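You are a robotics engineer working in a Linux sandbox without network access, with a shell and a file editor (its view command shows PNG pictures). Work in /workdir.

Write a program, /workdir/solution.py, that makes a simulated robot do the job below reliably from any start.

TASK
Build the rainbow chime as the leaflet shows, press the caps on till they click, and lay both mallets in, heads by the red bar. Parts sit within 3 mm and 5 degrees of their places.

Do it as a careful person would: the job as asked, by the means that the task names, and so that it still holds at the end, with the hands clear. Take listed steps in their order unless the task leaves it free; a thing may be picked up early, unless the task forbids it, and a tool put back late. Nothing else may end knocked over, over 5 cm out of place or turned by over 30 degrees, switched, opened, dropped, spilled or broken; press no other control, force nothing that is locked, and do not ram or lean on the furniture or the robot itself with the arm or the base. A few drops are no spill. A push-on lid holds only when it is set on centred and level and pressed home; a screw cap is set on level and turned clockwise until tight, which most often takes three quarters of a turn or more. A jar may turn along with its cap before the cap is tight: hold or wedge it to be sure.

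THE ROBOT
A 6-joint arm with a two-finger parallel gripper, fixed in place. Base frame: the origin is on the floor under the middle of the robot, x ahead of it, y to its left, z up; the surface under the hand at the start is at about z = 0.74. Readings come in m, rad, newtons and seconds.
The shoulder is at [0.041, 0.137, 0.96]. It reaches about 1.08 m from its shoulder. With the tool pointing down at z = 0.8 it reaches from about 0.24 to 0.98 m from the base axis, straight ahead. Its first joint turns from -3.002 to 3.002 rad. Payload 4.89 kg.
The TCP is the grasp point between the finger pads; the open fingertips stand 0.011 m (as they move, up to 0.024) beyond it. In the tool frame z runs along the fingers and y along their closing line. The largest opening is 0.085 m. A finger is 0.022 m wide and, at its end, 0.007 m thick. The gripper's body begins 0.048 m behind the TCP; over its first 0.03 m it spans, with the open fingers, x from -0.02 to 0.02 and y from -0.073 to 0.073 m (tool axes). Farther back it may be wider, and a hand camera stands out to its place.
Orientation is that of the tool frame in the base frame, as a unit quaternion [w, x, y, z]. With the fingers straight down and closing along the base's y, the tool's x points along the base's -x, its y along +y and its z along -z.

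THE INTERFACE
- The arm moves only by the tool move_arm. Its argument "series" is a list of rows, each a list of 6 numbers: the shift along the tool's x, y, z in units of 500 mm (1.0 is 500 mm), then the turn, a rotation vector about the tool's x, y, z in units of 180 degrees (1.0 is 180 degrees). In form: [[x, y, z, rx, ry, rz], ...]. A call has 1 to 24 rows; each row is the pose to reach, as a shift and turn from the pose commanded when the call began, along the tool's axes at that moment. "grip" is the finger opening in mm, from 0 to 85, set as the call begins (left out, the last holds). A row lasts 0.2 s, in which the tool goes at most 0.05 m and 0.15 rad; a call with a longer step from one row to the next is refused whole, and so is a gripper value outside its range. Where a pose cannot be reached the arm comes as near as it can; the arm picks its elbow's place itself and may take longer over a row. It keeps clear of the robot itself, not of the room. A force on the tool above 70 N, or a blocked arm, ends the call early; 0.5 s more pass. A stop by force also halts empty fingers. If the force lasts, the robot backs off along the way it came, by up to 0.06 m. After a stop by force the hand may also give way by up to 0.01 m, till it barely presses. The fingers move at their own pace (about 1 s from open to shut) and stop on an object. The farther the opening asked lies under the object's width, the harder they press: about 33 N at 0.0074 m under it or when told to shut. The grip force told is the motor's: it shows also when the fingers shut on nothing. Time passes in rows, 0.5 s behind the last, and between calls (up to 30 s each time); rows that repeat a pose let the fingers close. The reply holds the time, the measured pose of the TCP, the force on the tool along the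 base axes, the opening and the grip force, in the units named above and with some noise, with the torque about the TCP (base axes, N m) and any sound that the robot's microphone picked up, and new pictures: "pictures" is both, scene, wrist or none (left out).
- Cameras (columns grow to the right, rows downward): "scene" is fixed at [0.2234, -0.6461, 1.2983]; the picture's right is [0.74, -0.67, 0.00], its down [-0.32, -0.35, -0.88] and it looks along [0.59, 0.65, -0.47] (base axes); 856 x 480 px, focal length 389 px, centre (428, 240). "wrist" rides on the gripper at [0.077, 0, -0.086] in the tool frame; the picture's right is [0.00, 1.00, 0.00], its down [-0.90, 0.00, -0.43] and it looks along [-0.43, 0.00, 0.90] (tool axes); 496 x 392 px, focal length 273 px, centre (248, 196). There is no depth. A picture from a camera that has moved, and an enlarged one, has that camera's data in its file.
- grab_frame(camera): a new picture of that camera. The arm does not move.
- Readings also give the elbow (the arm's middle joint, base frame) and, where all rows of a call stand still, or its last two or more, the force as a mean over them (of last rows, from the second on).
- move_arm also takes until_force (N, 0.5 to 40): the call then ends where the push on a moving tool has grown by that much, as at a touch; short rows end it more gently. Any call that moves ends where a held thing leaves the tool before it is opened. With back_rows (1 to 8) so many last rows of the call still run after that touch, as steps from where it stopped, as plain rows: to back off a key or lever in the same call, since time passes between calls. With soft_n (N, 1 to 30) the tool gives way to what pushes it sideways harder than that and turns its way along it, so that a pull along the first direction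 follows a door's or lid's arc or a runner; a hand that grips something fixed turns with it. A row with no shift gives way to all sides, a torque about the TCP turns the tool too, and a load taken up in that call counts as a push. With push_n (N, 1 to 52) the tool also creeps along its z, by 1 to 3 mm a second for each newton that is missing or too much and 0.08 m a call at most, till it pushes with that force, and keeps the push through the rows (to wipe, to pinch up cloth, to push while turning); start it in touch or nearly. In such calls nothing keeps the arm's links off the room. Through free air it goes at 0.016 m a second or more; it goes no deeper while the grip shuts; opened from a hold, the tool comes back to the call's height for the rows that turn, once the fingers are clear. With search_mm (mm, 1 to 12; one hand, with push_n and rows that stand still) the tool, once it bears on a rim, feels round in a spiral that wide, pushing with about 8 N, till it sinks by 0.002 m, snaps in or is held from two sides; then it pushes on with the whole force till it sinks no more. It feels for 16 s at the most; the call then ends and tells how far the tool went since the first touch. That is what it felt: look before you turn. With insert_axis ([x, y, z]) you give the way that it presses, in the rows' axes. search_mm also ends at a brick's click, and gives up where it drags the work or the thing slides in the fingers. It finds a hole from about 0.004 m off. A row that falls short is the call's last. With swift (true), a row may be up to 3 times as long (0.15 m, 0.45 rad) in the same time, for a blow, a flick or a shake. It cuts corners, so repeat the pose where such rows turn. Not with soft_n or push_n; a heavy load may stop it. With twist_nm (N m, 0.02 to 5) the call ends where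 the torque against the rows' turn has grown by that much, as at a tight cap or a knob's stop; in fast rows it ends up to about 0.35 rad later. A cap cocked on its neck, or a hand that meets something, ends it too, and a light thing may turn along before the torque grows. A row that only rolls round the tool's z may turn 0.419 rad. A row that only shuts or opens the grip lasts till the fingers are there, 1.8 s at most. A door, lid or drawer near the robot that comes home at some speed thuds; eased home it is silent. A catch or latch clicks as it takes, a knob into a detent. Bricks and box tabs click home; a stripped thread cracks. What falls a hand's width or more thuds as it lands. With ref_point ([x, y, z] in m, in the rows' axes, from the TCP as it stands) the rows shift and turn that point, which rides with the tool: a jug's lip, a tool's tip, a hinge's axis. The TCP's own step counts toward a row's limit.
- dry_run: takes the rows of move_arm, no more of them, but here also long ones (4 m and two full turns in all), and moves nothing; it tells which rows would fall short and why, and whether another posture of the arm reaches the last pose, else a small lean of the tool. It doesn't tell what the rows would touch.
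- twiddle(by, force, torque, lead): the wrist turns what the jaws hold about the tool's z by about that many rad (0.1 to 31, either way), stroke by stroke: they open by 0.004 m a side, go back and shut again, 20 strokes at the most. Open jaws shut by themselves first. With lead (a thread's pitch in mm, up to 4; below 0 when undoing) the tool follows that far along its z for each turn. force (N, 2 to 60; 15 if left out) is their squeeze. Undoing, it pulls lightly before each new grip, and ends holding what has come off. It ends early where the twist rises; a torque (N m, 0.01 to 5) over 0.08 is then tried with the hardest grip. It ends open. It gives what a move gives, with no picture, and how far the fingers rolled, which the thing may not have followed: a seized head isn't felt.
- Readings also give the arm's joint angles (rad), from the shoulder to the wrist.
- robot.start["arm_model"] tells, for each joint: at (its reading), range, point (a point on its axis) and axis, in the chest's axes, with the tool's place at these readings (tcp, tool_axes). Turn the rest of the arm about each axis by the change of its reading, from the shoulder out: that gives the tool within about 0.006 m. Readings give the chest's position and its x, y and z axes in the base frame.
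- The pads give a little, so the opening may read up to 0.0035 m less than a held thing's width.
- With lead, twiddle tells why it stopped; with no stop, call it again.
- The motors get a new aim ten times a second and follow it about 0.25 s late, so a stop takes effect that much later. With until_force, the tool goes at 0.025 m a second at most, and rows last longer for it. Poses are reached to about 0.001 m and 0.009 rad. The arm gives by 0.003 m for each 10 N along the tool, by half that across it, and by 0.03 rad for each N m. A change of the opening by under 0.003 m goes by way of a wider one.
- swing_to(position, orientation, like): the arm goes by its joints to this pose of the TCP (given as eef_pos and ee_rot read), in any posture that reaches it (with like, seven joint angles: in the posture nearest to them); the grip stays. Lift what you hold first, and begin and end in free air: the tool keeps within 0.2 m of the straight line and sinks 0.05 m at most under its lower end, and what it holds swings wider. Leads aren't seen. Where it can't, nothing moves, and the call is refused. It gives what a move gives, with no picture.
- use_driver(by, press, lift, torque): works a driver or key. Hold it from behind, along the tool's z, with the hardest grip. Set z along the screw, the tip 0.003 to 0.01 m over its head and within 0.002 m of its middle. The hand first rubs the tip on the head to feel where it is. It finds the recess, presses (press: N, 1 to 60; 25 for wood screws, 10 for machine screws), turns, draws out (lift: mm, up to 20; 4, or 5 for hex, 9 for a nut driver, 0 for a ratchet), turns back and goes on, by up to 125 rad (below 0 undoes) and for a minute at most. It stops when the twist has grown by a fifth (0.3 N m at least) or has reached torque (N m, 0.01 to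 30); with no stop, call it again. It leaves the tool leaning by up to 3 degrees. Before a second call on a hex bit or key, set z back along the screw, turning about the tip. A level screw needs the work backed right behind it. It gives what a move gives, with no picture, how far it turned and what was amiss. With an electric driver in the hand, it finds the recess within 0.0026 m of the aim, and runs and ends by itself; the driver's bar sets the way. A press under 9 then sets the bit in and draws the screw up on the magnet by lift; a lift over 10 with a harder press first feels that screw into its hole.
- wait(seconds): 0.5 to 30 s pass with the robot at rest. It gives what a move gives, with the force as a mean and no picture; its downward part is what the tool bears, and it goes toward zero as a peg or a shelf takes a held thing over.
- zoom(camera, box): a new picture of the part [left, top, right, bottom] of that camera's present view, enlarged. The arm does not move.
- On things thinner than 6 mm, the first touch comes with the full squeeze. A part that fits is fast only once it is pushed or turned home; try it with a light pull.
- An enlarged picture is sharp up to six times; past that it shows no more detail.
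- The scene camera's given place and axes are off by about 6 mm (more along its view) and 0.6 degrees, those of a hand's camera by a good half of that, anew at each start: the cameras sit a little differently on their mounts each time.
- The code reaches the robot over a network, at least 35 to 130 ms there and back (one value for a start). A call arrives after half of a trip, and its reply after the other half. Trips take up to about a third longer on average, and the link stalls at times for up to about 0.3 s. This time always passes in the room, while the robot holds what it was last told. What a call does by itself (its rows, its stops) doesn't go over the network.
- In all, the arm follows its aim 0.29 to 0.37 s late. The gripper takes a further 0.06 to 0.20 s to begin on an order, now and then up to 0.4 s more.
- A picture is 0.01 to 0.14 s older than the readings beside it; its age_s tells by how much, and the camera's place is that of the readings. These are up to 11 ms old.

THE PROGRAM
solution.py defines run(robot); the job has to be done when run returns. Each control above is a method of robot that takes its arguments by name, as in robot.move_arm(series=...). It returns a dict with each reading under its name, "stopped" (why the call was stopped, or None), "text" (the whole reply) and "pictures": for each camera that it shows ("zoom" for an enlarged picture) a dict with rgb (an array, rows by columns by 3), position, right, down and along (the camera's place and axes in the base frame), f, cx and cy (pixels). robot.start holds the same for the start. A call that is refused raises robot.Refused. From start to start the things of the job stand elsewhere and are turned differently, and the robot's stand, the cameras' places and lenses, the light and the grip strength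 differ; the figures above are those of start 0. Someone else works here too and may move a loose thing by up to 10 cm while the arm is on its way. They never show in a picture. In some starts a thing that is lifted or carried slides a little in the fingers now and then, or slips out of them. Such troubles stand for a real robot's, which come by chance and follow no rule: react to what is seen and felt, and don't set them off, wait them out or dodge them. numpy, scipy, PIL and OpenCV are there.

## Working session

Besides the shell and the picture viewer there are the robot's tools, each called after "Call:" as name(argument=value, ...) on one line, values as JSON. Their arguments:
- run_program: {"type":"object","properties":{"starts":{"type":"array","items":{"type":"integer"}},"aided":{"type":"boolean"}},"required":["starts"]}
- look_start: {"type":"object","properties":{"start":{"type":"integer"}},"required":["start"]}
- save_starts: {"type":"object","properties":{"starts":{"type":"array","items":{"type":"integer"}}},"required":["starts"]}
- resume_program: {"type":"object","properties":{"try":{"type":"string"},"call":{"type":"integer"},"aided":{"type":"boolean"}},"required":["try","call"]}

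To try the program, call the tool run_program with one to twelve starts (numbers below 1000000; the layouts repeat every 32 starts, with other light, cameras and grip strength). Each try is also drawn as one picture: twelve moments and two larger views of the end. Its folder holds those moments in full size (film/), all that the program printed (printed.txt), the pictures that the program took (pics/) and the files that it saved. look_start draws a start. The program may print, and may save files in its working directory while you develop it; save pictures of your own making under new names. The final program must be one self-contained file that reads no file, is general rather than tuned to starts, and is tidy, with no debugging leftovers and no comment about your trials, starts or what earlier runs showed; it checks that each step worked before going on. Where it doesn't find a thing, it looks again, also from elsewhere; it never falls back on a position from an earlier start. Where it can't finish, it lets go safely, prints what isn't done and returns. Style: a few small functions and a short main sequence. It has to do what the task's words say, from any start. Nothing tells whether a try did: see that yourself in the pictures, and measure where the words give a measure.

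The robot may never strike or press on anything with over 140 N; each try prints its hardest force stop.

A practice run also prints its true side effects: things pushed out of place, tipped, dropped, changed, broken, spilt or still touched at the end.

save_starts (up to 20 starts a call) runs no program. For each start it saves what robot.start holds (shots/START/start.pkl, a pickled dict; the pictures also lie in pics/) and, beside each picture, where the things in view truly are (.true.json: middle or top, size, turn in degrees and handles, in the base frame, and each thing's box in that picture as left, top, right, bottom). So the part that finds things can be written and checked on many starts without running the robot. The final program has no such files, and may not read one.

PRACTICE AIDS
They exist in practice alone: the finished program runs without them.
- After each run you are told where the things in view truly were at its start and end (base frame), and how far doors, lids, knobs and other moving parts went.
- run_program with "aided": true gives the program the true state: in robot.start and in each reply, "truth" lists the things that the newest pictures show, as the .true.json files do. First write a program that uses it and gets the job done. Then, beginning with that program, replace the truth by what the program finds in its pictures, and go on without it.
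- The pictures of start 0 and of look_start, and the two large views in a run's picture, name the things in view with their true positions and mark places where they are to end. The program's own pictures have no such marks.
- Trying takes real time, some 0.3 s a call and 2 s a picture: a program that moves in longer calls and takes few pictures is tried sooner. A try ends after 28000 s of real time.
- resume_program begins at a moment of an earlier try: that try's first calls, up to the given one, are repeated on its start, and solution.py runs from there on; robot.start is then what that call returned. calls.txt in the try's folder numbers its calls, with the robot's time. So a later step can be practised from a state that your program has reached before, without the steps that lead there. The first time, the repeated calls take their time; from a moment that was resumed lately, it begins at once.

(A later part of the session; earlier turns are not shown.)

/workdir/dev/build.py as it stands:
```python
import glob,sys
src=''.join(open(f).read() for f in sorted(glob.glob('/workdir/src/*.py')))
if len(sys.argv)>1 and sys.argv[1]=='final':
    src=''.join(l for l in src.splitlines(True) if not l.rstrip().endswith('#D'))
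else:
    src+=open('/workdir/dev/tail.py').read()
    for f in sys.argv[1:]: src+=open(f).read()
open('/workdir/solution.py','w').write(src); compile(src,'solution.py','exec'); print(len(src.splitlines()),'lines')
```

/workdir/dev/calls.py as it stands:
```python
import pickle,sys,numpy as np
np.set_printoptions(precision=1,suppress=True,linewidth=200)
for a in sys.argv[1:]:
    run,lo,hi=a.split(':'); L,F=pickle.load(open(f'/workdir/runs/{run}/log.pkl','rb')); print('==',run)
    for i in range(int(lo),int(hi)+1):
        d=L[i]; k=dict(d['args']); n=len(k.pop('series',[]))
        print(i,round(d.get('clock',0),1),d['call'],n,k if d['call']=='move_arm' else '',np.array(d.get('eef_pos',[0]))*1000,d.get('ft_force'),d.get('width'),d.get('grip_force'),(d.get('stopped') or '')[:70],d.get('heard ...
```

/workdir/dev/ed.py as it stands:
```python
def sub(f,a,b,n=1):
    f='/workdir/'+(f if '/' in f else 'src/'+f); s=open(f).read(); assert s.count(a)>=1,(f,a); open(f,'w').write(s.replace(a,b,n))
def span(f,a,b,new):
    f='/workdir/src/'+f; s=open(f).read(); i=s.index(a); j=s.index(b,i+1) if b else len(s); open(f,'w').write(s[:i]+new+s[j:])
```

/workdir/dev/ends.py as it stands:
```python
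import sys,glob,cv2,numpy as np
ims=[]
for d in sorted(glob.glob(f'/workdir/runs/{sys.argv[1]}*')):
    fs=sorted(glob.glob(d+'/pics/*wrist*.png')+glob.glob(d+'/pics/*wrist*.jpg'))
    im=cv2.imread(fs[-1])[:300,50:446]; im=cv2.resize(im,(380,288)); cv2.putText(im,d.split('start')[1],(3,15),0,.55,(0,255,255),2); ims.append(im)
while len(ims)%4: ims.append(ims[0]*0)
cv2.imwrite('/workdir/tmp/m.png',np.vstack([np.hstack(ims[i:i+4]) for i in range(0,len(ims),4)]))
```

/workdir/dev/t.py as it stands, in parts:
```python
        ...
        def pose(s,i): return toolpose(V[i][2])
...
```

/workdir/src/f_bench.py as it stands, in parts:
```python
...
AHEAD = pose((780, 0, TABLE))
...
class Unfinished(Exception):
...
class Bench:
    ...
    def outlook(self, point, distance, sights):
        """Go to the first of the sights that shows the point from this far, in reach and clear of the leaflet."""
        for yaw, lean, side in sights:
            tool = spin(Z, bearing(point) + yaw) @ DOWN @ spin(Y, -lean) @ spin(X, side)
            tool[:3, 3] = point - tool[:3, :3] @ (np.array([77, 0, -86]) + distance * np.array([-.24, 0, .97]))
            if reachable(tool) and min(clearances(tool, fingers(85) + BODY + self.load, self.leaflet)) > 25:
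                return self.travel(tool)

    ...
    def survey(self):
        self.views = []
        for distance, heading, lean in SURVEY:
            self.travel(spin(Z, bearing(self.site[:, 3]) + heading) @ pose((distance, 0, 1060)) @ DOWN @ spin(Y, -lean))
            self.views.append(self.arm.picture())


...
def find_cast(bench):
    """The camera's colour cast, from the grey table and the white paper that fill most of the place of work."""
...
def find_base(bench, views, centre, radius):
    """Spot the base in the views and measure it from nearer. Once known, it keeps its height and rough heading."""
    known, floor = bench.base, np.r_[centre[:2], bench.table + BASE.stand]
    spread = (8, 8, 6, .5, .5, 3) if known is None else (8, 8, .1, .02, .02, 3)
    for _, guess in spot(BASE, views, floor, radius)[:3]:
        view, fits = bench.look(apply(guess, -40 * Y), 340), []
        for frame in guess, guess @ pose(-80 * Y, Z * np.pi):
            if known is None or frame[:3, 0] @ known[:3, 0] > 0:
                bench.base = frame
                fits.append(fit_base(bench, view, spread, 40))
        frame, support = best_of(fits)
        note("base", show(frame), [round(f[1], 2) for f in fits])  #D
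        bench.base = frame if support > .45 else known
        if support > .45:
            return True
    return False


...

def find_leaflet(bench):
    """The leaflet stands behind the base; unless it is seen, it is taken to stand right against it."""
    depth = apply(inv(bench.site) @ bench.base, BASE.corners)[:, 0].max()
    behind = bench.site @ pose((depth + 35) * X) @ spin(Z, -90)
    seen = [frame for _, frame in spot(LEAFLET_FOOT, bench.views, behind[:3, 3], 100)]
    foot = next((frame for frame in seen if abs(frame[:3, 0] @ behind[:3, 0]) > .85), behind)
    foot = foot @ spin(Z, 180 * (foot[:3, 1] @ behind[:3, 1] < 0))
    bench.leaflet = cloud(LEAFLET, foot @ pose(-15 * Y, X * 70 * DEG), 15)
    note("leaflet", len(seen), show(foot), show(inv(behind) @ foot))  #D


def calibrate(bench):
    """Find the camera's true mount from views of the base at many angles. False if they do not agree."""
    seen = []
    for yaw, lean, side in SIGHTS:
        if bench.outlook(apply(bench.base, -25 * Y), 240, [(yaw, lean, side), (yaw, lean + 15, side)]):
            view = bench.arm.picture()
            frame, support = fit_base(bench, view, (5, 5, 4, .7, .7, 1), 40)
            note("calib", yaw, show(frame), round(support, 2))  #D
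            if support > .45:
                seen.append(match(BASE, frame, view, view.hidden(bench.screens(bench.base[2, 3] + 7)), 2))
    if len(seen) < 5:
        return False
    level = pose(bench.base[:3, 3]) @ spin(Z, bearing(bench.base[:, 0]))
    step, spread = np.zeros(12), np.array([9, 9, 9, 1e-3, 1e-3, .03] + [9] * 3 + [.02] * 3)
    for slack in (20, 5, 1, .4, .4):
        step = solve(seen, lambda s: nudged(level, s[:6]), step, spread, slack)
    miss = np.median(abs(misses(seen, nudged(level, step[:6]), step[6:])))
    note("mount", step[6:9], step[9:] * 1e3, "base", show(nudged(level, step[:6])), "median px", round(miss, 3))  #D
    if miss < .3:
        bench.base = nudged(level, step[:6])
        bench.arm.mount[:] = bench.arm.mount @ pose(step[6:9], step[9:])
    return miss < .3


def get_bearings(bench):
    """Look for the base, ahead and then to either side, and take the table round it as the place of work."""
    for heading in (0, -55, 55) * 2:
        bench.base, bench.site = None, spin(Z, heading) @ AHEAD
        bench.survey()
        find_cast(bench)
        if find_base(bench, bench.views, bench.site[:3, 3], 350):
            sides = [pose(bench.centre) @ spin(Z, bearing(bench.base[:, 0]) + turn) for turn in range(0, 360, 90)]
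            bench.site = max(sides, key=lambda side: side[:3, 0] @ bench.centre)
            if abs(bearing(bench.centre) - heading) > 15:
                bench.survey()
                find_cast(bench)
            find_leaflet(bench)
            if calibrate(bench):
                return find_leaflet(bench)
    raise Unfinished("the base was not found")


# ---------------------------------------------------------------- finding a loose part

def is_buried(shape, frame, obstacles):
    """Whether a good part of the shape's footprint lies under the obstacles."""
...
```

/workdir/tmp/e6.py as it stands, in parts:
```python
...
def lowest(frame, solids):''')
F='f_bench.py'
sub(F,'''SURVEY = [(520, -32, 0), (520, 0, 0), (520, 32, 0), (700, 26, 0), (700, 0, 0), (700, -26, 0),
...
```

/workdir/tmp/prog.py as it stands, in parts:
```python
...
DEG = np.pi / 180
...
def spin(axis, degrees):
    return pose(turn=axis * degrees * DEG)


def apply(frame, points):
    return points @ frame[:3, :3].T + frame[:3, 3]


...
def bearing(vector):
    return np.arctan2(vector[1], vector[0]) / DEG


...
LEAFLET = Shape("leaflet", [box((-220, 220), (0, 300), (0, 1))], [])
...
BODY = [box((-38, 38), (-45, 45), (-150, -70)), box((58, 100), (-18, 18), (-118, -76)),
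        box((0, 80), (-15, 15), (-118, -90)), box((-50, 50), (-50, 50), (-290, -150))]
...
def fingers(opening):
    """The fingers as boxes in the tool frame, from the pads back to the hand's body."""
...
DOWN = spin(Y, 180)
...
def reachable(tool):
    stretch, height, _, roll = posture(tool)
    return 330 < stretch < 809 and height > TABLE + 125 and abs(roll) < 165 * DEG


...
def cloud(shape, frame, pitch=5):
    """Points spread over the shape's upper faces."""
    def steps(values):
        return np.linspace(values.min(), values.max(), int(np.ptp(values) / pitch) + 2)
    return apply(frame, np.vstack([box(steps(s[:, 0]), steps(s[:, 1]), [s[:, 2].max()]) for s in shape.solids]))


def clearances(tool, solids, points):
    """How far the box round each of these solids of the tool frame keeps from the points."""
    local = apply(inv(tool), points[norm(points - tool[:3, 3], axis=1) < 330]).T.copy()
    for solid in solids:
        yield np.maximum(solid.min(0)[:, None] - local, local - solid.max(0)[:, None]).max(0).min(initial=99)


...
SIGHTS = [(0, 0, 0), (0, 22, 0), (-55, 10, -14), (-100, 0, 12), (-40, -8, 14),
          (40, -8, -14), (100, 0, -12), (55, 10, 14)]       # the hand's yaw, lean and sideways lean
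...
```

Call:
run_program(starts=[50,48,45], aided=true)

```text
start 50: the program ran to its end; ended at 109 s after 82 calls; force stops 0; side effects: none; picture: runs/034_start50/film.png
truly, at the start (base frame, m): chime base middle [0.842, 0.104, 0.769], turned -88.0 degrees; cork strip middle [0.778, -0.104, 0.754], turned 6.0 degrees; cork strip middle [0.783, -0.15, 0.754], turned 6.0 degrees; red chime bar middle [0.883, 0.398, 0.754], turned -95.0 degrees; orange chime bar middle [0.734, 0.411, 0.754], turned -95.0 degrees; yellow chime bar middle [0.983, 0.389, 0.754], turned -95.0 degrees; green chime bar middle [0.783, 0.406, 0.754], turned -95.0 degrees; teal chime bar middle [0.684, 0.415, 0.754], turned -95.0 degrees; blue chime bar middle [0.933, 0.393, 0.754], turned -95.0 degrees; purple chime bar middle [0.833, 0.402, 0.754], turned -95.0 degrees; mallet cradle middle [0.632, -0.345, 0.754], turned -93.0 degrees; mallet cradle middle [0.949, -0.249, 0.754], turned 112.0 degrees; chime mallet middle [0.621, 0.06, 0.764], turned -77.0 degrees; chime mallet middle [0.657, 0.068, 0.764], turned -77.0 degrees; pin cap middle [0.764, -0.223, 0.747], turned -170.0 degrees; pin cap middle [0.874, -0.299, 0.747], turned 28.0 degrees
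truly, at the end (base frame, m): chime base middle [0.842, 0.104, 0.769], turned -88.0 degrees; cork strip middle [0.778, -0.104, 0.754], turned 6.0 degrees; cork strip middle [0.783, -0.15, 0.754], turned 6.0 degrees; red chime bar middle [0.883, 0.398, 0.754], turned -95.0 degrees; orange chime bar middle [0.734, 0.411, 0.754], turned -95.0 degrees; yellow chime bar middle [0.983, 0.389, 0.754], turned -95.0 degrees; green chime bar middle [0.783, 0.406, 0.754], turned -95.0 degrees; teal chime bar middle [0.684, 0.415, 0.754], turned -95.0 degrees; blue chime bar middle [0.933, 0.393, 0.754], turned -95.0 degrees; purple chime bar middle [0.833, 0.402, 0.754], turned -95.0 degrees; mallet cradle middle [0.632, -0.345, 0.754], turned -93.0 degrees; mallet cradle middle [0.949, -0.249, 0.754], turned 112.0 degrees; chime mallet middle [0.621, 0.06, 0.764], turned -77.0 degrees; chime mallet middle [0.657, 0.068, 0.764], turned -77.0 degrees; pin cap middle [0.764, -0.223, 0.747], turned -170.0 degrees; pin cap middle [0.874, -0.299, 0.747], turned 28.0 degrees
troubles 0 calls 83

start 48: the program ran to its end; ended at 213 s after 184 calls; force stops 0; side effects: none; picture: runs/034_start48/film.png
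truly, at the start (base frame, m): chime base middle [0.888, 0.121, 0.769], turned -91.0 degrees; cork strip middle [0.758, -0.103, 0.754], turned 11.0 degrees; cork strip middle [0.768, -0.149, 0.754], turned 11.0 degrees; red chime bar middle [0.871, 0.408, 0.754], turned -78.0 degrees; orange chime bar middle [0.724, 0.376, 0.754], turned -78.0 degrees; yellow chime bar middle [0.969, 0.429, 0.754], turned -78.0 degrees; green chime bar middle [0.773, 0.387, 0.754], turned -78.0 degrees; teal chime bar middle [0.675, 0.365, 0.754], turned -78.0 degrees; blue chime bar middle [0.92, 0.419, 0.754], turned -78.0 degrees; purple chime bar middle [0.822, 0.397, 0.754], turned -78.0 degrees; mallet cradle middle [0.68, -0.337, 0.754], turned -107.0 degrees; mallet cradle middle [0.932, -0.274, 0.754], turned 91.0 degrees; chime mallet middle [0.664, 0.151, 0.764], turned -78.0 degrees; chime mallet middle [0.699, 0.159, 0.764], turned -78.0 degrees; pin cap middle [0.989, -0.098, 0.747], turned -120.0 degrees; pin cap middle [0.863, -0.36, 0.747], turned -20.0 degrees
truly, at the end (base frame, m): chime base middle [0.888, 0.121, 0.769], turned -91.0 degrees; cork strip middle [0.758, -0.103, 0.754], turned 11.0 degrees; cork strip middle [0.768, -0.149, 0.754], turned 11.0 degrees; red chime bar middle [0.871, 0.408, 0.754], turned -78.0 degrees; orange chime bar middle [0.724, 0.376, 0.754], turned -78.0 degrees; yellow chime bar middle [0.969, 0.429, 0.754], turned -78.0 degrees; green chime bar middle [0.773, 0.387, 0.754], turned -78.0 degrees; teal chime bar middle [0.675, 0.365, 0.754], turned -78.0 degrees; blue chime bar middle [0.92, 0.419, 0.754], turned -78.0 degrees; purple chime bar middle [0.822, 0.397, 0.754], turned -78.0 degrees; mallet cradle middle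 [0.68, -0.337, 0.754], turned -107.0 degrees; chime mallet middle [0.664, 0.151, 0.764], turned -78.0 degrees; chime mallet middle [0.699, 0.159, 0.764], turned -78.0 degrees; mallet rest middle [0.683, 0.147, 0.754], turned -78.0 degrees; leaflet middle [1.153, 0.111, 0.873], turned -98.0 degrees; bar rest middle [0.822, 0.397, 0.745], turned 12.0 degrees
Traceback (most recent call last):
  File "solution.py", line 1448, in run
    try: _run(Spy(robot))
         ~~~~^^^^^^^^^^^^
  File "solution.py", line 1463, in _run
    get_bearings(bench)
    ~~~~~~~~~~~~^^^^^^^
  File "solution.py", line 926, in get_bearings
    raise Unfinished("the base was not found")
<run_path>.Unfinished: the base was not found

troubles 0 calls 185

start 45: the program ran to its end; ended at 110 s after 100 calls; force stops 0; side effects: none; picture: runs/034_start45/film.png
truly, at the start (base frame, m): chime base middle [0.696, -0.023, 0.769], turned -92.0 degrees; cork strip middle [0.633, -0.235, 0.754], turned -2.0 degrees; cork strip middle [0.631, -0.282, 0.754], turned -2.0 degrees; red chime bar middle [0.742, 0.296, 0.754], turned -80.0 degrees; orange chime bar middle [0.595, 0.269, 0.754], turned -80.0 degrees; yellow chime bar middle [0.841, 0.313, 0.754], turned -80.0 degrees; green chime bar middle [0.644, 0.278, 0.754], turned -80.0 degrees; teal chime bar middle [0.545, 0.26, 0.754], turned -80.0 degrees; blue chime bar middle [0.791, 0.304, 0.754], turned -80.0 degrees; purple chime bar middle [0.693, 0.287, 0.754], turned -80.0 degrees; mallet cradle middle [0.571, -0.464, 0.754], turned 69.0 degrees; mallet cradle middle [0.589, -0.393, 0.754], turned -97.0 degrees; chime mallet middle [0.506, 0.037, 0.764], turned -90.0 degrees; chime mallet middle [0.543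, 0.037, 0.764], turned -90.0 degrees; pin cap middle [0.824, -0.361, 0.747], turned -122.0 degrees; pin cap middle [0.922, -0.28, 0.747], turned -45.0 degrees
truly, at the end (base frame, m): chime base middle [0.696, -0.023, 0.769], turned -92.0 degrees; cork strip middle [0.633, -0.235, 0.754], turned -2.0 degrees; cork strip middle [0.631, -0.282, 0.754], turned -2.0 degrees; red chime bar middle [0.742, 0.296, 0.754], turned -80.0 degrees; orange chime bar middle [0.595, 0.269, 0.754], turned -80.0 degrees; yellow chime bar middle [0.841, 0.313, 0.754], turned -80.0 degrees; green chime bar middle [0.644, 0.278, 0.754], turned -80.0 degrees; teal chime bar middle [0.545, 0.26, 0.754], turned -80.0 degrees; blue chime bar middle [0.791, 0.304, 0.754], turned -80.0 degrees; mallet cradle middle [0.571, -0.464, 0.754], turned 69.0 degrees; mallet cradle middle [0.589, -0.393, 0.754], turned -97.0 degrees; chime mallet middle [0.506, 0.037, 0.764], turned -90.0 degrees; chime mallet middle [0.543, 0.037, 0.764], turned -90.0 degrees; pin cap middle [0.824, -0.361, 0.747], turned -122.0 degrees; pin cap middle [0.922, -0.28, 0.747], turned -45.0 degrees; pin cap middle [0.834, -0.322, 0.747], turned 116.0 degrees
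troubles 0 calls 101
```

```bash
cd /workdir/dev; python build.py final; for d in ../runs/034*; do echo $d; grep -v "spot\|calib" $d/notes.txt | sed 's/array//g' | tr -s ' ' | cut -c1-200 | head -26; done
```

```text
1372 lines
../runs/034_start45
 0.0 c0 p0 offset -68
 22.4 c20 p10 cast [0.87 1. 1.13]
 25.8 c22 p11 base [ 285.4 -377.1 726. 0.4 0.1 90. ] [0.43, 0.39]
 38.1 c42 p21 cast [1.18 0.97 0.85]
 61.6 c62 p31 cast [1.09 0.99 0.92]
 64.6 c64 p32 base [729.9 -24.3 762.5 -0.1 -0.1 -91.6] [0.63, 0.87]
 87.9 c84 p42 cast [1.1 0.98 0.92]
 87.9 c84 p42 leaflet 4 [917.6 -25.4 744.5 0. 0. -81.4] [-4.1 77.9 0. 0. 0. 10.1]
 109.7 c100 p50 mount [0.88 2.18 6.73] [-1.7 -2.25 5.68] base [735.9 -24.2 757.4 -0. -0. -91.9] median px 0.155
 109.7 c100 p50 leaflet 5 [920.4 -25.6 744.5 0. 0. -81.4] [-4. 73.9 0. 0. 0. 10.1]
 109.7 c100 p50 site [689.9 -23.3 744.5 0. 0. -1.6]
 109.7 c100 p50 leads cork strip [([ 632., -235.]), ([ 632., -283.]), ([546., 11.])]
 109.7 c100 p50 leads cap [([ 680., -469.]), ([ 824., -361.]), ([ 626., -353.]), ([ 760., -345.]), ([ 922., -279.]), ([ 838., -403.]), ([ 834., -323.]), ([ 716., -263.])]
 109.7 c100 p50 leads cradle [([ 570., -463.]), ([ 590., -393.])]
 109.7 c100 p50 leads mallet [([506., 37.]), ([542., 37.]), ([ 662., -237.])]
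 109.7 c100 p50 leads red bar [([744., 295.]), ([796., 225.])]
 109.7 c100 p50 leads orange bar [([596., 269.]), ([612., 279.])]
 109.7 c100 p50 leads yellow bar [([842., 313.]), ([868., 375.])]
 109.7 c100 p50 leads green bar [([644., 279.]), ([662., 287.])]
 109.7 c100 p50 leads teal bar [([546., 261.]), ([516., 317.])]
 109.7 c100 p50 leads blue bar [([792., 305.]), ([ 384., -529.])]
 109.7 c100 p50 leads purple bar [([694., 287.]), ([686., 235.])]
 109.7 c100 p50 end cpu 18
../runs/034_start48
 0.0 c0 p0 offset -68
 23.5 c20 p10 cast [1.04 1. 0.95]
 25.8 c22 p11 base [ 636.3 -516.7 751.8 0. -0.1 -0.4] [0.26, 0.32]
 40.1 c42 p21 cast [1.05 1. 0.96]
 64.4 c62 p31 cast [0.93 1.01 1.06]
 66.9 c64 p32 base [929.2 121. 761. -0.1 -0. -91.1] [0.6, 0.84]
 91.6 c84 p42 cast [0.94 1.01 1.05]
 91.6 c84 p42 leaflet 6 [1084.9 126.9 743.1 0. 0. -98.6] [-8.9 45.8 0. 0. 0. -7.5]
 129.2 c112 p56 cast [1.04 1. 0.95]
 131.3 c114 p57 base [ 619.2 -596.7 752.8 -0. 0. 179.7] [0.25, 0.24]
 148.1 c134 p67 cast [1.05 1. 0.96]
 173.8 c154 p77 cast [0.93 1.01 1.06]
 176.4 c156 p78 base [929.2 120.7 761. -0.1 -0. -91.1] [0.61, 0.84]
 201.1 c176 p88 cast [0.94 1.01 1.05]
 201.1 c176 p88 leaflet 5 [1082.9 124.6 743.1 0. 0. -98.6] [-6.8 43.9 0. 0. 0. -7.5]
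 213.3 c184 p92 CRASH Traceback (most recent call last):
 File "solution.py", line 1448, in run
 try: _run(Spy(robot))
 ~~~~^^^^^^^^^^^^
 File "solution.py", line 1463, in _run
 get_bearings(bench)
 ~~~~~~~~~~~~^^^^^^^
 File "solution.py", line 926, in get_bearings
 raise Unfinished("the base was not found")
<run_path>.Unfinished: the base was not found

../runs/034_start50
 0.0 c0 p0 offset 68
 24.4 c20 p10 cast [1.29 0.98 0.74]
 28.2 c22 p11 base [-50.4 448.2 758.5 0.2 0.2 4.7] [0.26, 0.29]
 31.6 c24 p12 base [-66.7 538.6 751.5 -0. 0. -76.5] [0.27, 0.28]
 55.6 c44 p22 cast [1.13 1. 0.87]
 59.9 c46 p23 base [879.3 98.8 763.2 0.1 0. -88.4] [0.62, 0.87]
 85.3 c66 p33 cast [1.13 1. 0.87]
 85.3 c66 p33 leaflet 4 [1025. 21.8 745.1 0. 0. -94.3] [81. 33.8 0. 0. 0. -5.9]
 108.8 c82 p41 mount [5.43 0.52 6.34] [-1.06 2.96 -9.36] base [882.2 105.3 757.4 0.1 0. -87.9] median px 0.179
 108.8 c82 p41 leaflet 6 [1025.4 29.9 745.1 0. 0. -94.3] [72.9 30. 0. 0. 0. -5.9]
 108.8 c82 p41 site [839.4 97.7 745.1 0. 0. 1.6]
 108.8 c82 p41 leads cork strip [([ 779., -102.]), ([ 783., -150.]), ([673., 16.])]
 108.8 c82 p41 leads cap [([ 879., -258.]), ([ 871., -220.]), ([ 765., -224.]), ([ 737., -264.]), ([ 875., -298.]), ([ 605., -130.]), ([ 965., -292.]), ([ 865., -116.])]
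 108.8 c82 p41 leads cradle [([ 635., -344.]), ([ 949., -248.]), ([ 459., -286.])]
 108.8 c82 p41 leads mallet [([657., 70.]), ([621., 62.]), ([685., -34.])]
 108.8 c82 p41 leads red bar [([883., 400.]), ([837., 330.])]
 108.8 c82 p41 leads orange bar [([735., 412.])]
 108.8 c82 p41 leads yellow bar [([985., 392.]), ([1023., 454.])]
 108.8 c82 p41 leads green bar [([785., 408.]), ([797., 344.])]
 108.8 c82 p41 leads teal bar [([685., 416.]), ([643., 376.])]
 108.8 c82 p41 leads blue bar [([935., 396.]), ([947., 342.])]
 108.8 c82 p41 leads purple bar [([833., 404.]), ([857., 452.])]
 108.8 c82 p41 end cpu 19
```

```bash
cd /workdir/dev; grep "calib" ../runs/034_start48/notes.txt | cut -c1-120; for d in ../runs/028* ../runs/032* ; do echo -n "$(basename $d):$(grep -c calib $d/notes.txt) "; done; echo; cat > w21.py <<'E'
from t import *
# which sights are feasible for bases near the leaflet
def feasible(b,point,distance,yaw,lean,side):
    tool = spin(Z, bearing(point) + yaw) @ DOWN @ spin(Y, -lean) @ spin(X, side)
    tool[:3, 3] = point - tool[:3, :3] @ (np.array([77, 0, -86]) + distance * np.array([-.24, 0, .97]))
    return int(reachable(tool)), round(min(clearances(tool, fingers(85) + BODY, b.leaflet)))
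for x,lx,flip in [(929,1085,0),(960,1100,0),(960,1080,0),(850,1085,180),(880,1100,180)]:
    base=pose((x,121,758))@spin(Z,-91+flip); b=NS(leaflet=cloud(LEAFLET, pose((lx,127,743))@spin(Z,-98.6) @ pose(-15 * Y, X * 70 * DEG), 15))
    print(x,lx,flip)
    for yaw,lean,side in SIGHTS:
        print('  ',yaw,lean,side,[feasible(b,apply(base,-25*Y),240,yaw*k,lean+l,side) for k in (1,.6) for l in (0,15,30)])
E
python w21.py
```

```text
  95.7 c86 p43 calib 0 [929.2 121.  760.9  -0.    0.1 -91.1] 0.83
  97.3 c88 p44 calib 0 [927.6 120.7 761.1   0.    0.3 -91.1] 0.81
  99.9 c90 p45 calib -55 [928.  119.7 761.1   0.    0.2 -91.1] 0.84
 103.9 c92 p46 calib 55 [927.1 121.7 760.8  -0.    0.2 -91. ] 0.84
 205.1 c178 p89 calib 0 [929.3 120.8 760.6  -0.    0.1 -91.1] 0.83
 206.7 c180 p90 calib 0 [927.9 121.  761.2   0.    0.2 -91.1] 0.82
 209.3 c182 p91 calib -55 [928.1 119.5 761.1  -0.    0.2 -91.2] 0.84
 213.3 c184 p92 calib 55 [927.3 121.9 760.9  -0.1   0.1 -91. ] 0.84
028_start101:8 028_start102:8 028_start103:8 028_start104:8 028_start105:8 028_start106:8 028_start107:8 028_start108:8 028_start109:8 028_start110:6 028_start111:8 028_start130:8 032_start16:5 032_start17:8 032_start20:8 
929 1085 0
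   0 0 0 [(1, 99), (1, 99), (1, 99), (1, 99), (1, 99), (1, 99)]
   0 22 0 [(1, 99), (1, 99), (1, 99), (1, 99), (1, 99), (1, 99)]
   -55 10 -14 [(1, 99), (1, 99), (1, 99), (1, 99), (1, 99), (1, 99)]
   -100 0 12 [(0, 89), (0, 98), (0, 94), (0, 77), (1, 93), (1, 99)]
   -40 -8 14 [(0, 78), (1, 98), (1, 99), (0, 99), (1, 99), (1, 99)]
   40 -8 -14 [(0, 62), (0, 76), (1, 91), (0, 67), (1, 86), (1, 97)]
   100 0 -12 [(0, 84), (0, 73), (0, 49), (0, 81), (1, 92), (1, 99)]
   55 10 14 [(1, 99), (1, 99), (1, 99), (1, 99), (1, 99), (1, 99)]
960 1100 0
   0 0 0 [(0, 99), (1, 99), (1, 99), (0, 99), (1, 99), (1, 99)]
   0 22 0 [(1, 99), (1, 99), (1, 99), (1, 99), (1, 99), (1, 99)]
   -55 10 -14 [(1, 99), (1, 99), (1, 99), (1, 99), (1, 99), (1, 99)]
   -100 0 12 [(0, 77), (0, 85), (0, 81), (0, 66), (0, 82), (1, 98)]
   -40 -8 14 [(0, 68), (0, 88), (1, 99), (0, 90), (0, 99), (1, 99)]
   40 -8 -14 [(0, 52), (0, 68), (1, 82), (0, 58), (0, 77), (1, 89)]
   100 0 -12 [(0, 77), (0, 63), (0, 39), (0, 70), (0, 81), (1, 90)]
   55 10 14 [(1, 99), (1, 99), (1, 99), (1, 99), (1, 99), (1, 99)]
960 1080 0
   0 0 0 [(0, 90), (1, 99), (1, 99), (0, 90), (1, 99), (1, 99)]
   0 22 0 [(1, 99), (1, 99), (1, 99), (1, 99), (1, 99), (1, 99)]
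   -55 10 -14 [(1, 98), (1, 99), (1, 99), (1, 99), (1, 99), (1, 99)]
   -100 0 12 [(0, 63), (0, 69), (0, 66), (0, 58), (0, 75), (1, 84)]
   -40 -8 14 [(0, 54), (0, 76), (1, 92), (0, 75), (0, 94), (1, 99)]
   40 -8 -14 [(0, 39), (0, 57), (1, 71), (0, 46), (0, 66), (1, 78)]
   100 0 -12 [(0, 63), (0, 51), (0, 27), (0, 55), (0, 65), (1, 74)]
   55 10 14 [(1, 99), (1, 99), (1, 99), (1, 97), (1, 99), (1, 99)]
850 1085 180
   0 0 0 [(1, 99), (1, 99), (1, 99), (1, 99), (1, 99), (1, 99)]
   0 22 0 [(1, 99), (1, 99), (1, 99), (1, 99), (1, 99), (1, 99)]
   -55 10 -14 [(1, 99), (1, 99), (1, 99), (1, 99), (1, 99), (1, 99)]
   -100 0 12 [(0, 99), (0, 99), (0, 99), (0, 94), (1, 99), (1, 99)]
   -40 -8 14 [(0, 98), (1, 99), (1, 99), (0, 99), (1, 99), (1, 99)]
   40 -8 -14 [(0, 80), (1, 95), (1, 99), (0, 84), (1, 99), (1, 99)]
   100 0 -12 [(0, 99), (0, 94), (0, 67), (0, 99), (1, 99), (1, 99)]
   55 10 14 [(1, 99), (1, 99), (1, 99), (1, 99), (1, 99), (1, 99)]
880 1100 180
   0 0 0 [(1, 99), (1, 99), (1, 99), (1, 99), (1, 99), (1, 99)]
   0 22 0 [(1, 99), (1, 99), (1, 99), (1, 99), (1, 99), (1, 99)]
   -55 10 -14 [(1, 99), (1, 99), (1, 99), (1, 99), (1, 99), (1, 99)]
   -100 0 12 [(0, 99), (0, 99), (0, 99), (0, 88), (1, 99), (1, 99)]
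   -40 -8 14 [(0, 88), (0, 99), (1, 99), (0, 99), (1, 99), (1, 99)]
   40 -8 -14 [(0, 70), (0, 86), (1, 99), (0, 74), (1, 93), (1, 99)]
   100 0 -12 [(0, 95), (0, 84), (0, 58), (0, 91), (1, 99), (1, 99)]
   55 10 14 [(1, 99), (1, 99), (1, 99), (1, 99), (1, 99), (1, 99)]
```

```bash
cd /workdir/dev; python - <<'E'
from ed import sub, span
F='f_bench.py'
sub(F,'''        if bench.outlook(apply(bench.base, -25 * Y), 240, [(yaw, lean, side), (yaw, lean + 15, side)]):
''','''        nearest = [(yaw * share, lean + more, side) for share in (1, .6) for more in (0, 15, 30)]
        if bench.outlook(apply(bench.base, -25 * Y), 240, nearest):
''')
sub(F,'''    spread = (8, 8, 6, .5, .5, 3) if known is None else (8, 8, .1, .02, .02, 3)
''','''    spread, sure = ((8, 8, 6, .5, .5, 3), .55) if known is None else ((8, 8, .1, .02, .02, 3), .45)
''')
sub(F,'''        bench.base = frame if support > .45 else known
        if support > .45:
''','''        bench.base = frame if support > sure else known
        if support > sure:
''')
sub(F,'''def find_leaflet(bench):''','''def find_site(bench):
    """The place of work lies round the base and is square with it."""
    sides = [pose(bench.centre) @ spin(Z, bearing(bench.base[:, 0]) + turn) for turn in range(0, 360, 90)]
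    bench.site = max(sides, key=lambda side: side[:3, 0] @ bench.centre)


def find_leaflet(bench):''')
span(F,'def get_bearings','''

# ---------------------------------------------------------------- finding a loose''','''def get_bearings(bench):
    """Look for the base, ahead and then to either side, survey the table round it and calibrate the camera."""
    headings = itertools.cycle((0, -55, 55))
    heading = next(headings)
    for _ in range(7):
        bench.base, bench.site = None, spin(Z, heading) @ AHEAD
        bench.survey()
        find_cast(bench)
        if not find_base(bench, bench.views, bench.site[:3, 3], 350):
            heading = next(headings)
        elif abs(bearing(bench.centre) - heading) > 15:
            heading = bearing(bench.centre)
        else:
            find_site(bench)
            find_leaflet(bench)
            if calibrate(bench):
                find_site(bench)
                return find_leaflet(bench)
    raise Unfinished("the base was not found")
''')
E
python build.py; awk 'length>120 && !/#D/' ../src/*.py
```

```text
1463 lines
```

Call:
run_program(starts=[20,48,49,46])

```text
start 20: the program ran to its end; ended at 1017 s after 754 calls; force stops 0; side effects: none; picture: runs/035_start20/film.png
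truly, at the start (base frame, m): chime base middle [0.828, 0.107, 0.769], turned -93.0 degrees; cork strip middle [0.723, -0.102, 0.754], turned 3.0 degrees; cork strip middle [0.726, -0.149, 0.754], turned 3.0 degrees; red chime bar middle [0.883, 0.416, 0.754], turned -105.0 degrees; orange chime bar middle [0.739, 0.456, 0.754], turned -105.0 degrees; yellow chime bar middle [0.98, 0.39, 0.754], turned -105.0 degrees; green chime bar middle [0.787, 0.443, 0.754], turned -105.0 degrees; teal chime bar middle [0.691, 0.47, 0.754], turned -105.0 degrees; blue chime bar middle [0.932, 0.403, 0.754], turned -105.0 degrees; purple chime bar middle [0.835, 0.43, 0.754], turned -105.0 degrees; mallet cradle middle [0.861, -0.374, 0.754], turned 112.0 degrees; mallet cradle middle [0.715, -0.197, 0.754], turned 89.0 degrees; chime mallet middle [0.595, 0.161, 0.764], turned -95.0 degrees; chime mallet middle [0.631, 0.158, 0.764], turned -95.0 degrees; pin cap middle [1.001, -0.164, 0.747], turned 162.0 degrees; pin cap middle [0.872, -0.199, 0.747], turned -120.0 degrees
truly, at the end (base frame, m): chime base middle [0.829, 0.107, 0.769], turned -93.0 degrees; cork strip middle [0.902, 0.104, 0.776], turned 85.0 degrees; cork strip middle [0.835, 0.107, 0.776], turned -90.0 degrees; red chime bar middle [0.874, 0.231, 0.784], turned 177.0 degrees; orange chime bar middle [0.873, 0.19, 0.784], turned 177.0 degrees; yellow chime bar middle [0.87, 0.147, 0.784], turned 177.0 degrees; green chime bar middle [0.868, 0.105, 0.784], turned 178.0 degrees; teal chime bar middle [0.866, 0.064, 0.784], turned 177.0 degrees; blue chime bar middle [0.865, 0.022, 0.784], turned 177.0 degrees; purple chime bar middle [0.864, -0.021, 0.784], turned 178.0 degrees; mallet cradle middle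 [0.752, 0.045, 0.764], turned 88.0 degrees; mallet cradle middle [0.758, 0.175, 0.764], turned 87.0 degrees; chime mallet middle [0.772, 0.116, 0.774], turned -92.0 degrees; chime mallet middle [0.739, 0.119, 0.774], turned -93.0 degrees; pin cap middle [0.891, -0.022, 0.797], turned 128.0 degrees; pin cap middle [0.906, 0.145, 0.797], turned -93.0 degrees
troubles 1 calls 755

start 48: the program ran to its end; ended at 1008 s after 728 calls; force stops 0; side effects: none; picture: runs/035_start48/film.png
truly, at the start (base frame, m): chime base middle [0.888, 0.121, 0.769], turned -91.0 degrees; cork strip middle [0.758, -0.103, 0.754], turned 11.0 degrees; cork strip middle [0.768, -0.149, 0.754], turned 11.0 degrees; red chime bar middle [0.871, 0.408, 0.754], turned -78.0 degrees; orange chime bar middle [0.724, 0.376, 0.754], turned -78.0 degrees; yellow chime bar middle [0.969, 0.429, 0.754], turned -78.0 degrees; green chime bar middle [0.773, 0.387, 0.754], turned -78.0 degrees; teal chime bar middle [0.675, 0.365, 0.754], turned -78.0 degrees; blue chime bar middle [0.92, 0.419, 0.754], turned -78.0 degrees; purple chime bar middle [0.822, 0.397, 0.754], turned -78.0 degrees; mallet cradle middle [0.68, -0.337, 0.754], turned -107.0 degrees; mallet cradle middle [0.932, -0.274, 0.754], turned 91.0 degrees; chime mallet middle [0.664, 0.151, 0.764], turned -78.0 degrees; chime mallet middle [0.699, 0.159, 0.764], turned -78.0 degrees; pin cap middle [0.989, -0.098, 0.747], turned -120.0 degrees; pin cap middle [0.863, -0.36, 0.747], turned -20.0 degrees
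truly, at the end (base frame, m): chime base middle [0.888, 0.121, 0.769], turned -91.0 degrees; cork strip middle [0.961, 0.12, 0.776], turned -93.0 degrees; cork strip middle [0.894, 0.12, 0.776], turned -88.0 degrees; red chime bar middle [0.93, 0.246, 0.784], turned -1.0 degrees; orange chime bar middle [0.928, 0.204, 0.784], turned 179.0 degrees; yellow chime bar middle [0.928, 0.163, 0.784], turned 179.0 degrees; green chime bar middle [0.928, 0.12, 0.784], turned 180.0 degrees; teal chime bar middle [0.928, 0.079, 0.784], turned 179.0 degrees; blue chime bar middle [0.927, 0.037, 0.784], turned 179.0 degrees; purple chime bar middle [0.927, -0.005, 0.784], turned 179.0 degrees; mallet cradle middle [0.814, 0.187, 0.764], turned -91.0 degrees; mallet cradle middle [0.813, 0.057, 0.764], turned 89.0 degrees; chime mallet middle [0.831, 0.129, 0.774], turned -91.0 degrees; chime mallet middle [0.797, 0.129, 0.774], turned -91.0 degrees; pin cap middle [0.954, -0.006, 0.797], turned -135.0 degrees; pin cap middle [0.959, 0.078, 0.797], turned 10.0 degrees
troubles 1 calls 729

start 49: the program ran to its end; ended at 1029 s after 716 calls; force stops 0; side effects: none; picture: runs/035_start49/film.png
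truly, at the start (base frame, m): chime base middle [0.626, -0.375, 0.769], turned -140.0 degrees; cork strip middle [0.382, -0.507, 0.754], turned -40.0 degrees; cork strip middle [0.352, -0.543, 0.754], turned -40.0 degrees; red chime bar middle [0.871, -0.177, 0.754], turned -114.0 degrees; orange chime bar middle [0.733, -0.117, 0.754], turned -114.0 degrees; yellow chime bar middle [0.962, -0.217, 0.754], turned -114.0 degrees; green chime bar middle [0.779, -0.137, 0.754], turned -114.0 degrees; teal chime bar middle [0.687, -0.097, 0.754], turned -114.0 degrees; blue chime bar middle [0.916, -0.197, 0.754], turned -114.0 degrees; purple chime bar middle [0.825, -0.157, 0.754], turned -114.0 degrees; mallet cradle middle [0.276, -0.731, 0.754], turned 111.0 degrees; chime mallet middle [0.415, -0.274, 0.764], turned -142.0 degrees; chime mallet middle [0.438, -0.303, 0.764], turned -142.0 degrees; pin cap middle [0.533, -0.609, 0.747], turned -46.0 degrees; pin cap middle [0.295, -0.557, 0.747], turned 21.0 degrees; pin cap middle [0.287, -0.611, 0.747], turned 33.0 degrees
truly, at the end (base frame, m): chime base middle [0.626, -0.375, 0.769], turned -140.0 degrees; cork strip middle [0.673, -0.431, 0.776], turned 37.0 degrees; cork strip middle [0.631, -0.38, 0.776], turned 42.0 degrees; red chime bar middle [0.749, -0.326, 0.784], turned 129.0 degrees; orange chime bar middle [0.717, -0.352, 0.784], turned 129.0 degrees; yellow chime bar middle [0.685, -0.379, 0.784], turned -51.0 degrees; green chime bar middle [0.651, -0.405, 0.784], turned 130.0 degrees; teal chime bar middle [0.62, -0.432, 0.784], turned 130.0 degrees; blue chime bar middle [0.587, -0.459, 0.784], turned 130.0 degrees; purple chime bar middle [0.555, -0.486, 0.784], turned 130.0 degrees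; mallet cradle middle [0.63, -0.276, 0.764], turned -140.0 degrees; mallet cradle middle [0.529, -0.359, 0.764], turned -140.0 degrees; chime mallet middle [0.595, -0.327, 0.774], turned -141.0 degrees; chime mallet middle [0.574, -0.3, 0.774], turned -141.0 degrees; pin cap middle [0.673, -0.432, 0.797], turned -38.0 degrees; pin cap middle [0.572, -0.508, 0.797], turned -76.0 degrees
troubles 0 calls 717

start 46: the program ran to its end; ended at 956 s after 703 calls; force stops 0; side effects: none; picture: runs/035_start46/film.png
truly, at the start (base frame, m): chime base middle [0.892, 0.016, 0.769], turned -96.0 degrees; cork strip middle [0.846, -0.194, 0.754], turned 4.0 degrees; cork strip middle [0.849, -0.24, 0.754], turned 4.0 degrees; red chime bar middle [0.86, 0.319, 0.754], turned -79.0 degrees; orange chime bar middle [0.713, 0.29, 0.754], turned -79.0 degrees; yellow chime bar middle [0.958, 0.339, 0.754], turned -79.0 degrees; green chime bar middle [0.762, 0.3, 0.754], turned -79.0 degrees; teal chime bar middle [0.664, 0.28, 0.754], turned -79.0 degrees; blue chime bar middle [0.909, 0.329, 0.754], turned -79.0 degrees; purple chime bar middle [0.811, 0.309, 0.754], turned -79.0 degrees; mallet cradle middle [0.835, -0.426, 0.754], turned -180.0 degrees; mallet cradle middle [0.641, -0.472, 0.754], turned -165.0 degrees; chime mallet middle [0.645, 0.054, 0.764], turned -88.0 degrees; chime mallet middle [0.681, 0.056, 0.764], turned -88.0 degrees; pin cap middle [1.0, -0.328, 0.747], turned 33.0 degrees; pin cap middle [0.975, -0.427, 0.747], turned 127.0 degrees
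truly, at the end (base frame, m): chime base middle [0.892, 0.016, 0.769], turned -96.0 degrees; cork strip middle [0.965, 0.008, 0.776], turned -99.0 degrees; cork strip middle [0.899, 0.015, 0.776], turned -93.0 degrees; red chime bar middle [0.946, 0.137, 0.784], turned 174.0 degrees; orange chime bar middle [0.94, 0.096, 0.784], turned 174.0 degrees; yellow chime bar middle [0.937, 0.054, 0.784], turned 174.0 degrees; green chime bar middle [0.932, 0.013, 0.784], turned 174.0 degrees; teal chime bar middle [0.927, -0.03, 0.784], turned 174.0 degrees; blue chime bar middle [0.924, -0.072, 0.784], turned 174.0 degrees; purple chime bar middle [0.919, -0.113, 0.784], turned 175.0 degrees; mallet cradle middle [0.812, -0.041, 0.764], turned -96.0 degrees; mallet cradle middle [0.826, 0.089, 0.764], turned -96.0 degrees; chime mallet middle [0.837, 0.03, 0.774], turned -96.0 degrees; chime mallet middle [0.804, 0.033, 0.774], turned -96.0 degrees; pin cap middle [0.953, -0.074, 0.797], turned 76.0 degrees; pin cap middle [0.947, -0.116, 0.797], turned 129.0 degrees
troubles 0 calls 704
```

```bash
cd /workdir/dev; python odd.py 035; for d in ../runs/035*; do echo $d $(grep -c calib $d/notes.txt) $(grep mount $d/notes.txt | sed 's/.*median//'); awk '/plan mallet/{f=1} f' $d/notes.txt | grep -E "plan|hold|seated" | cut -c1-150; done; python ends.py 035
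```

```text
== 035_start20
orange 243.3 c176 p61 TROUBLE orange bar 35.8 [734.8 456.7 830.3 -4.1 0.1 74.8]
yellow 469.1 c338 p107 hold [ 2.55 -0.55 -2.1 ] [-0.29 -0.15 0.47] [0.78, 0.77] 0.78 25.6
cradle 843.2 c629 p213 felt [ 0.96 -0.6 0.1 ] [-1.1 0.1 1.6]
mallet 1017.4 c754 p254 end cpu 69 low inspects 0
== 035_start46
cradle 831.3 c610 p214 hold [ 0.07 0.28 -0.09] [0.17 0.11 3.07] [0.66] 0.66 14.2
mallet 956.5 c703 p246 end cpu 60 low inspects 0
== 035_start48
yellow 412.6 c287 p100 plan yellow bar True
yellow 412.6 c287 p100 plan yellow bar False [963. 426.7 772. -20. -11.3 106.7] [0. 1. 0.] 8.6 11.0
yellow 430.6 c296 p101 TROUBLE yellow bar 26.200000000000003 [962.7 426.8 793.4 -19.5 -10.7 106.3]
yellow 430.6 c296 p101 park [ 697.7 -264.7 779.7 -0. -0. -40. ] part [ 695.7 -263. 760.5 20. 12. -40. ] 23
cradle 853.6 c618 p220 inspect cradle [ 930.4 -273.3 756.3 -0.6 1.4 1.2] 0.54
mallet 1007.7 c728 p257 end cpu 73 low inspects 0
== 035_start49
       59.1 c44 p22 base [ 650.7 -402.7 755.7 -0.1 -0.1 -140.3] [0.62, 0.86]
cradle 904.7 c629 p226 felt [-0.84 -0.5 -0.04] [0.7 1.1 1.7]
mallet 1029.3 c716 p258 end cpu 60 low inspects 0
../runs/035_start20 8 px 0.194
 926.4 c691 p239 plan mallet True [593.6 180.2 781.    8.    5.9 -93.7] [0. 1. 0.] 1.2 3.4
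 944.1 c702 p241 hold [-7.95  1.05 -0.7 ] [-0.06 -0.24  0.48] [0.82, 0.82] 0.82 9.7
 949.8 c707 p243 hold [ 0.17 -0.65 -0.05] [ 0.13  0.09 -0.98] [0.79] 0.79 9.7
 971.6 c722 p247 plan mallet True [634.7 178.8 781.4  -8.   -5.9 -93.6] [0. 1. 0.] 1.2 3.5
 992.0 c735 p249 hold [0.03 0.56 0.09] [ 0.01 -0.27  0.87] [0.8, 0.8] 0.8 9.6
 997.5 c740 p251 hold [-0.38 -0.36 -0.07] [-0.09  0.06 -0.71] [0.72, 0.72] 0.72 9.6
1015.7 c752 p253 seated [ 0.63  0.81 -0.19 -0.39  0.3   0.39] 0.78 mallet
1015.7 c753 p254 seated [-0.21  0.98  0.02  0.2   0.51 -0.42] 0.83 mallet
../runs/035_start46 8 px 0.188
 879.5 c649 p231 plan mallet True [643.7  75.9 778.5  -0.   -6.  -88. ] [0. 1. 0.] 0.1 1.7
 893.9 c658 p233 hold [-0.05  0.69  0.11] [-0.22  0.02  0.29] [0.83] 0.83 9.6
 899.5 c663 p235 hold [ 0.3  -0.13 -0.04] [-0.01 -0.02 -0.42] [0.85] 0.85 9.6
 919.7 c678 p239 plan mallet True [683.   77.5 780.2  -8.   -5.9 -87.2] [0. 1. 0.] 1.2 3.0
 934.3 c687 p241 hold [ 8.44  0.61 -0.89] [-0.3  0.1  0.1] [0.87, 0.87] 0.87 9.3
 939.5 c692 p243 hold [ 0.3  -0.36  0.09] [-0.07 -0.09 -0.78] [0.87] 0.87 9.3
 954.7 c701 p245 seated [-0.14  1.16 -0.47 -0.49  1.15  0.03] 0.83 mallet
 954.7 c702 p246 seated [ 0.35  1.29 -0.25  0.21  0.54  0.14] 0.88 mallet
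../runs/035_start48 8 px 0.188
 922.7 c668 p242 plan mallet True [658.7 170.8 777.4   3.9   0.  -77.5] [0. 1. 0.] 0.1 1.4
 938.5 c678 p244 hold [-0.37  1.16 -0.  ] [0.03 0.15 1.56] [0.83, 0.84] 0.84 9.7
 944.2 c683 p246 hold [-0.13 -0.09 -0.04] [-0.04  0.02 -0.36] [0.82, 0.82] 0.82 9.7
 964.0 c697 p250 plan mallet True [697.5 179.7 781.4  -8.2  -5.9 -76.5] [0. 1. 0.] 1.2 3.5
 982.3 c709 p252 hold [ 8.1   0.88 -1.06] [0.58 0.12 1.33] [0.8, 0.8] 0.8 9.6
 987.7 c714 p254 hold [ 0.11 -0.16  0.01] [-0.05 -0.   -0.48] [0.76] 0.76 9.6
1006.0 c726 p256 seated [ 0.23  0.12 -0.24  0.06  0.33  0.05] 0.71 mallet
1006.0 c727 p257 seated [0.82 0.62 0.21 0.12 0.18 0.11] 0.73 mallet
../runs/035_start49 8 px 0.204
 946.8 c662 p243 plan mallet True [ 430.8 -261.1  778.6   -0.     0.  -141.5] [0. 1. 0.] 0.0 1.7
 962.0 c671 p245 hold [-0.27  0.59 -0.34] [-0.2   0.37  0.74] [0.77] 0.77 9.6
 968.0 c676 p247 hold [-0.12 -0.21  0.13] [-0.02 -0.15 -0.38] [0.79] 0.79 9.6
 990.1 c691 p251 plan mallet True [ 452.7 -289.7  776.8    4.     6.  -141.1] [0. 1. 0.] 0.2 2.5
1005.6 c700 p253 hold [ 0.15  0.94 -0.2 ] [-0.21  0.37 -0.55] [0.82, 0.82] 0.82 9.3
1011.4 c705 p255 hold [ 0.14 -0.71 -0.12] [ 0.06  0.03 -1.15] [0.81, 0.81] 0.81 9.3
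1027.3 c714 p257 seated [ 1.24  0.82 -0.32 -0.43  0.58 -0.34] 0.75 mallet
1027.3 c715 p258 seated [ 0.71 -0.02 -0.04  0.25  0.54 -0.22] 0.79 mallet
```

View /workdir/tmp/m.png

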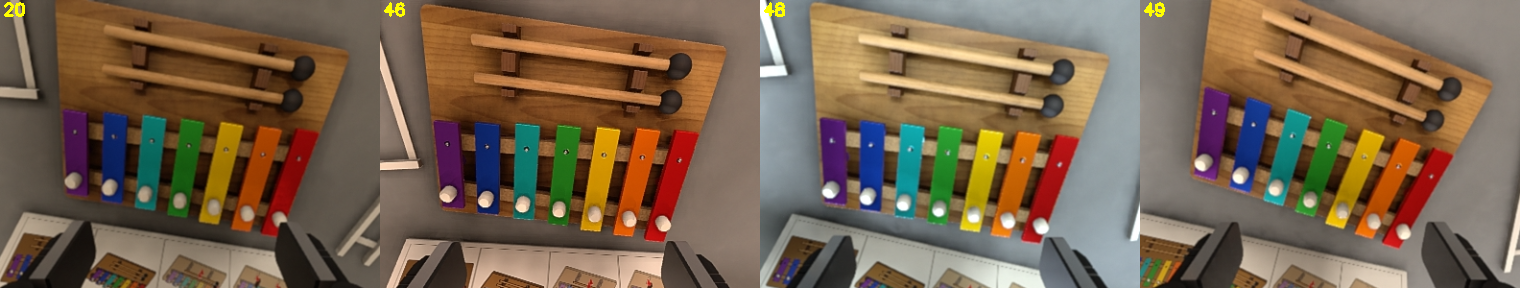

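```bash
cd /workdir/dev; python calls.py 035_start20:166:177 | cut -c1-220; grep -n "orange" -A3 ../runs/035_start20/notes.txt | grep -v spot | head -14 | cut -c1-170; python build.py final; awk 'length>120' ../solution.py; grep -n "note(\|show(\|#D" ../solution.py; python -m pyflakes ../solution.py 2>&1 | head; rm -rf ../tmp/src_035; cp -r ../src ../tmp/src_035; md5sum ../solution.py
```

```text
== 035_start20
166 228.9 move_arm 2 {} [735.9 457.5 805.9] [0.7, 0.5, -1.2] 0.0364 0.1  
167 230.1 move_arm 2 {} [735.9 457.5 806.8] [-0.2, 0.0, -0.3] 0.0364 0.0  
168 232.6 move_arm 9 {'until_force': 10} [736.8 458.6 773. ] [0.2, -0.7, 0.1] 0.0364 0.0  
169 233.9 move_arm 3 {} [736.7 456.4 771.6] [0.0, 0.4, 0.2] 0.0364 0.1  
170 235.0 move_arm 2 {} [736.7 456.4 771.6] [0.1, -0.2, 0.7] 0.0364 0.1  
171 236.1 move_arm 2 {} [737.8 456.2 772.7] [-0.3, -0.4, -0.4] 0.0364 0.2  
172 237.2 move_arm 2 {} [737.9 457.2 771.5] [-0.6, 0.0, 0.1] 0.0364 0.0  
173 238.5 move_arm 1 {'grip': 0.0} [737.9 457.2 771.6] [-0.2, 0.1, 0.7] 0.0249 27.8  
174 240.3 move_arm 5 {'until_force': 8} [739.6 456.8 794.2] [0.5, 0.5, 0.9] 0.0 10.8  
175 241.8 move_arm 1 {'grip': 35.9} [739.6 456.8 794.2] [0.5, -0.2, -0.3] 0.0358 0.1  
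176 243.3 move_arm 4 {} [734.8 456.7 830.3] [0.1, -0.2, 0.1] 0.0358 0.0  
177 244.4 move_arm 2 {} [734.  458.1 843.5] [-0.9, 0.1, 0.1] 0.0358 0.1  
--
62: 220.7 c160 p60 inspect orange bar [739.  456.4 753.   -0.8   0.   74.6] 0.82
63: 220.7 c160 p60 plan orange bar True [737.5 456.8 771.7  -4.8   0.   74.6] [0. 1. 0.] 0.5 0.9
64- 225.3 c163 p61 pregrasp [0.3  0.11 0.37] 0.81 [ 0.14  0.09  0.3   0.79  0.12 -0.03] 0.83
65- 238.5 c173 p61 gripped 24.9 27.8 [-0.31 -0.13  0.4 ] [-0.2  0.1  0.7]
66: 243.3 c176 p61 TROUBLE orange bar 35.8 [734.8 456.7 830.3  -4.1   0.1  74.8]
69: 248.5 c183 p65 inspect orange bar [739.2 456.2 755.   -0.7  -0.1  74.4] 0.81
70: 248.5 c183 p65 plan orange bar True [738.9 456.2 773.8  -0.7   0.   74.4] [0. 1. 0.] 1.0 1.4
71- 252.9 c186 p66 pregrasp [ 0.32  0.03 -0.68] 0.69 [ 0.11 -0.06 -0.46 -0.94  0.7  -0.11] 0.81
72- 261.4 c192 p66 gripped 25.1 27.6 [-0.38 -0.75 -0.47] [0.1 0.4 0.4]
73- 263.1 c194 p67 hold [-0.94 -0.49 -0.05] [-0.37 -0.16  1.4 ] [0.82] 0.82 25.1
--
140: 492.1 c355 p112 seated [0.84 0.75 0.14 0.36 0.16 0.05] 0.79 orange bar
141- 492.1 c356 p113 seated [-0.04 -0.02  0.04  0.64 -0.   -0.21] 0.76 yellow bar
1382 lines
python3.13: No module named pyflakes
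153de13e56166a09aa4bd61819871c6a  ../solution.py
```

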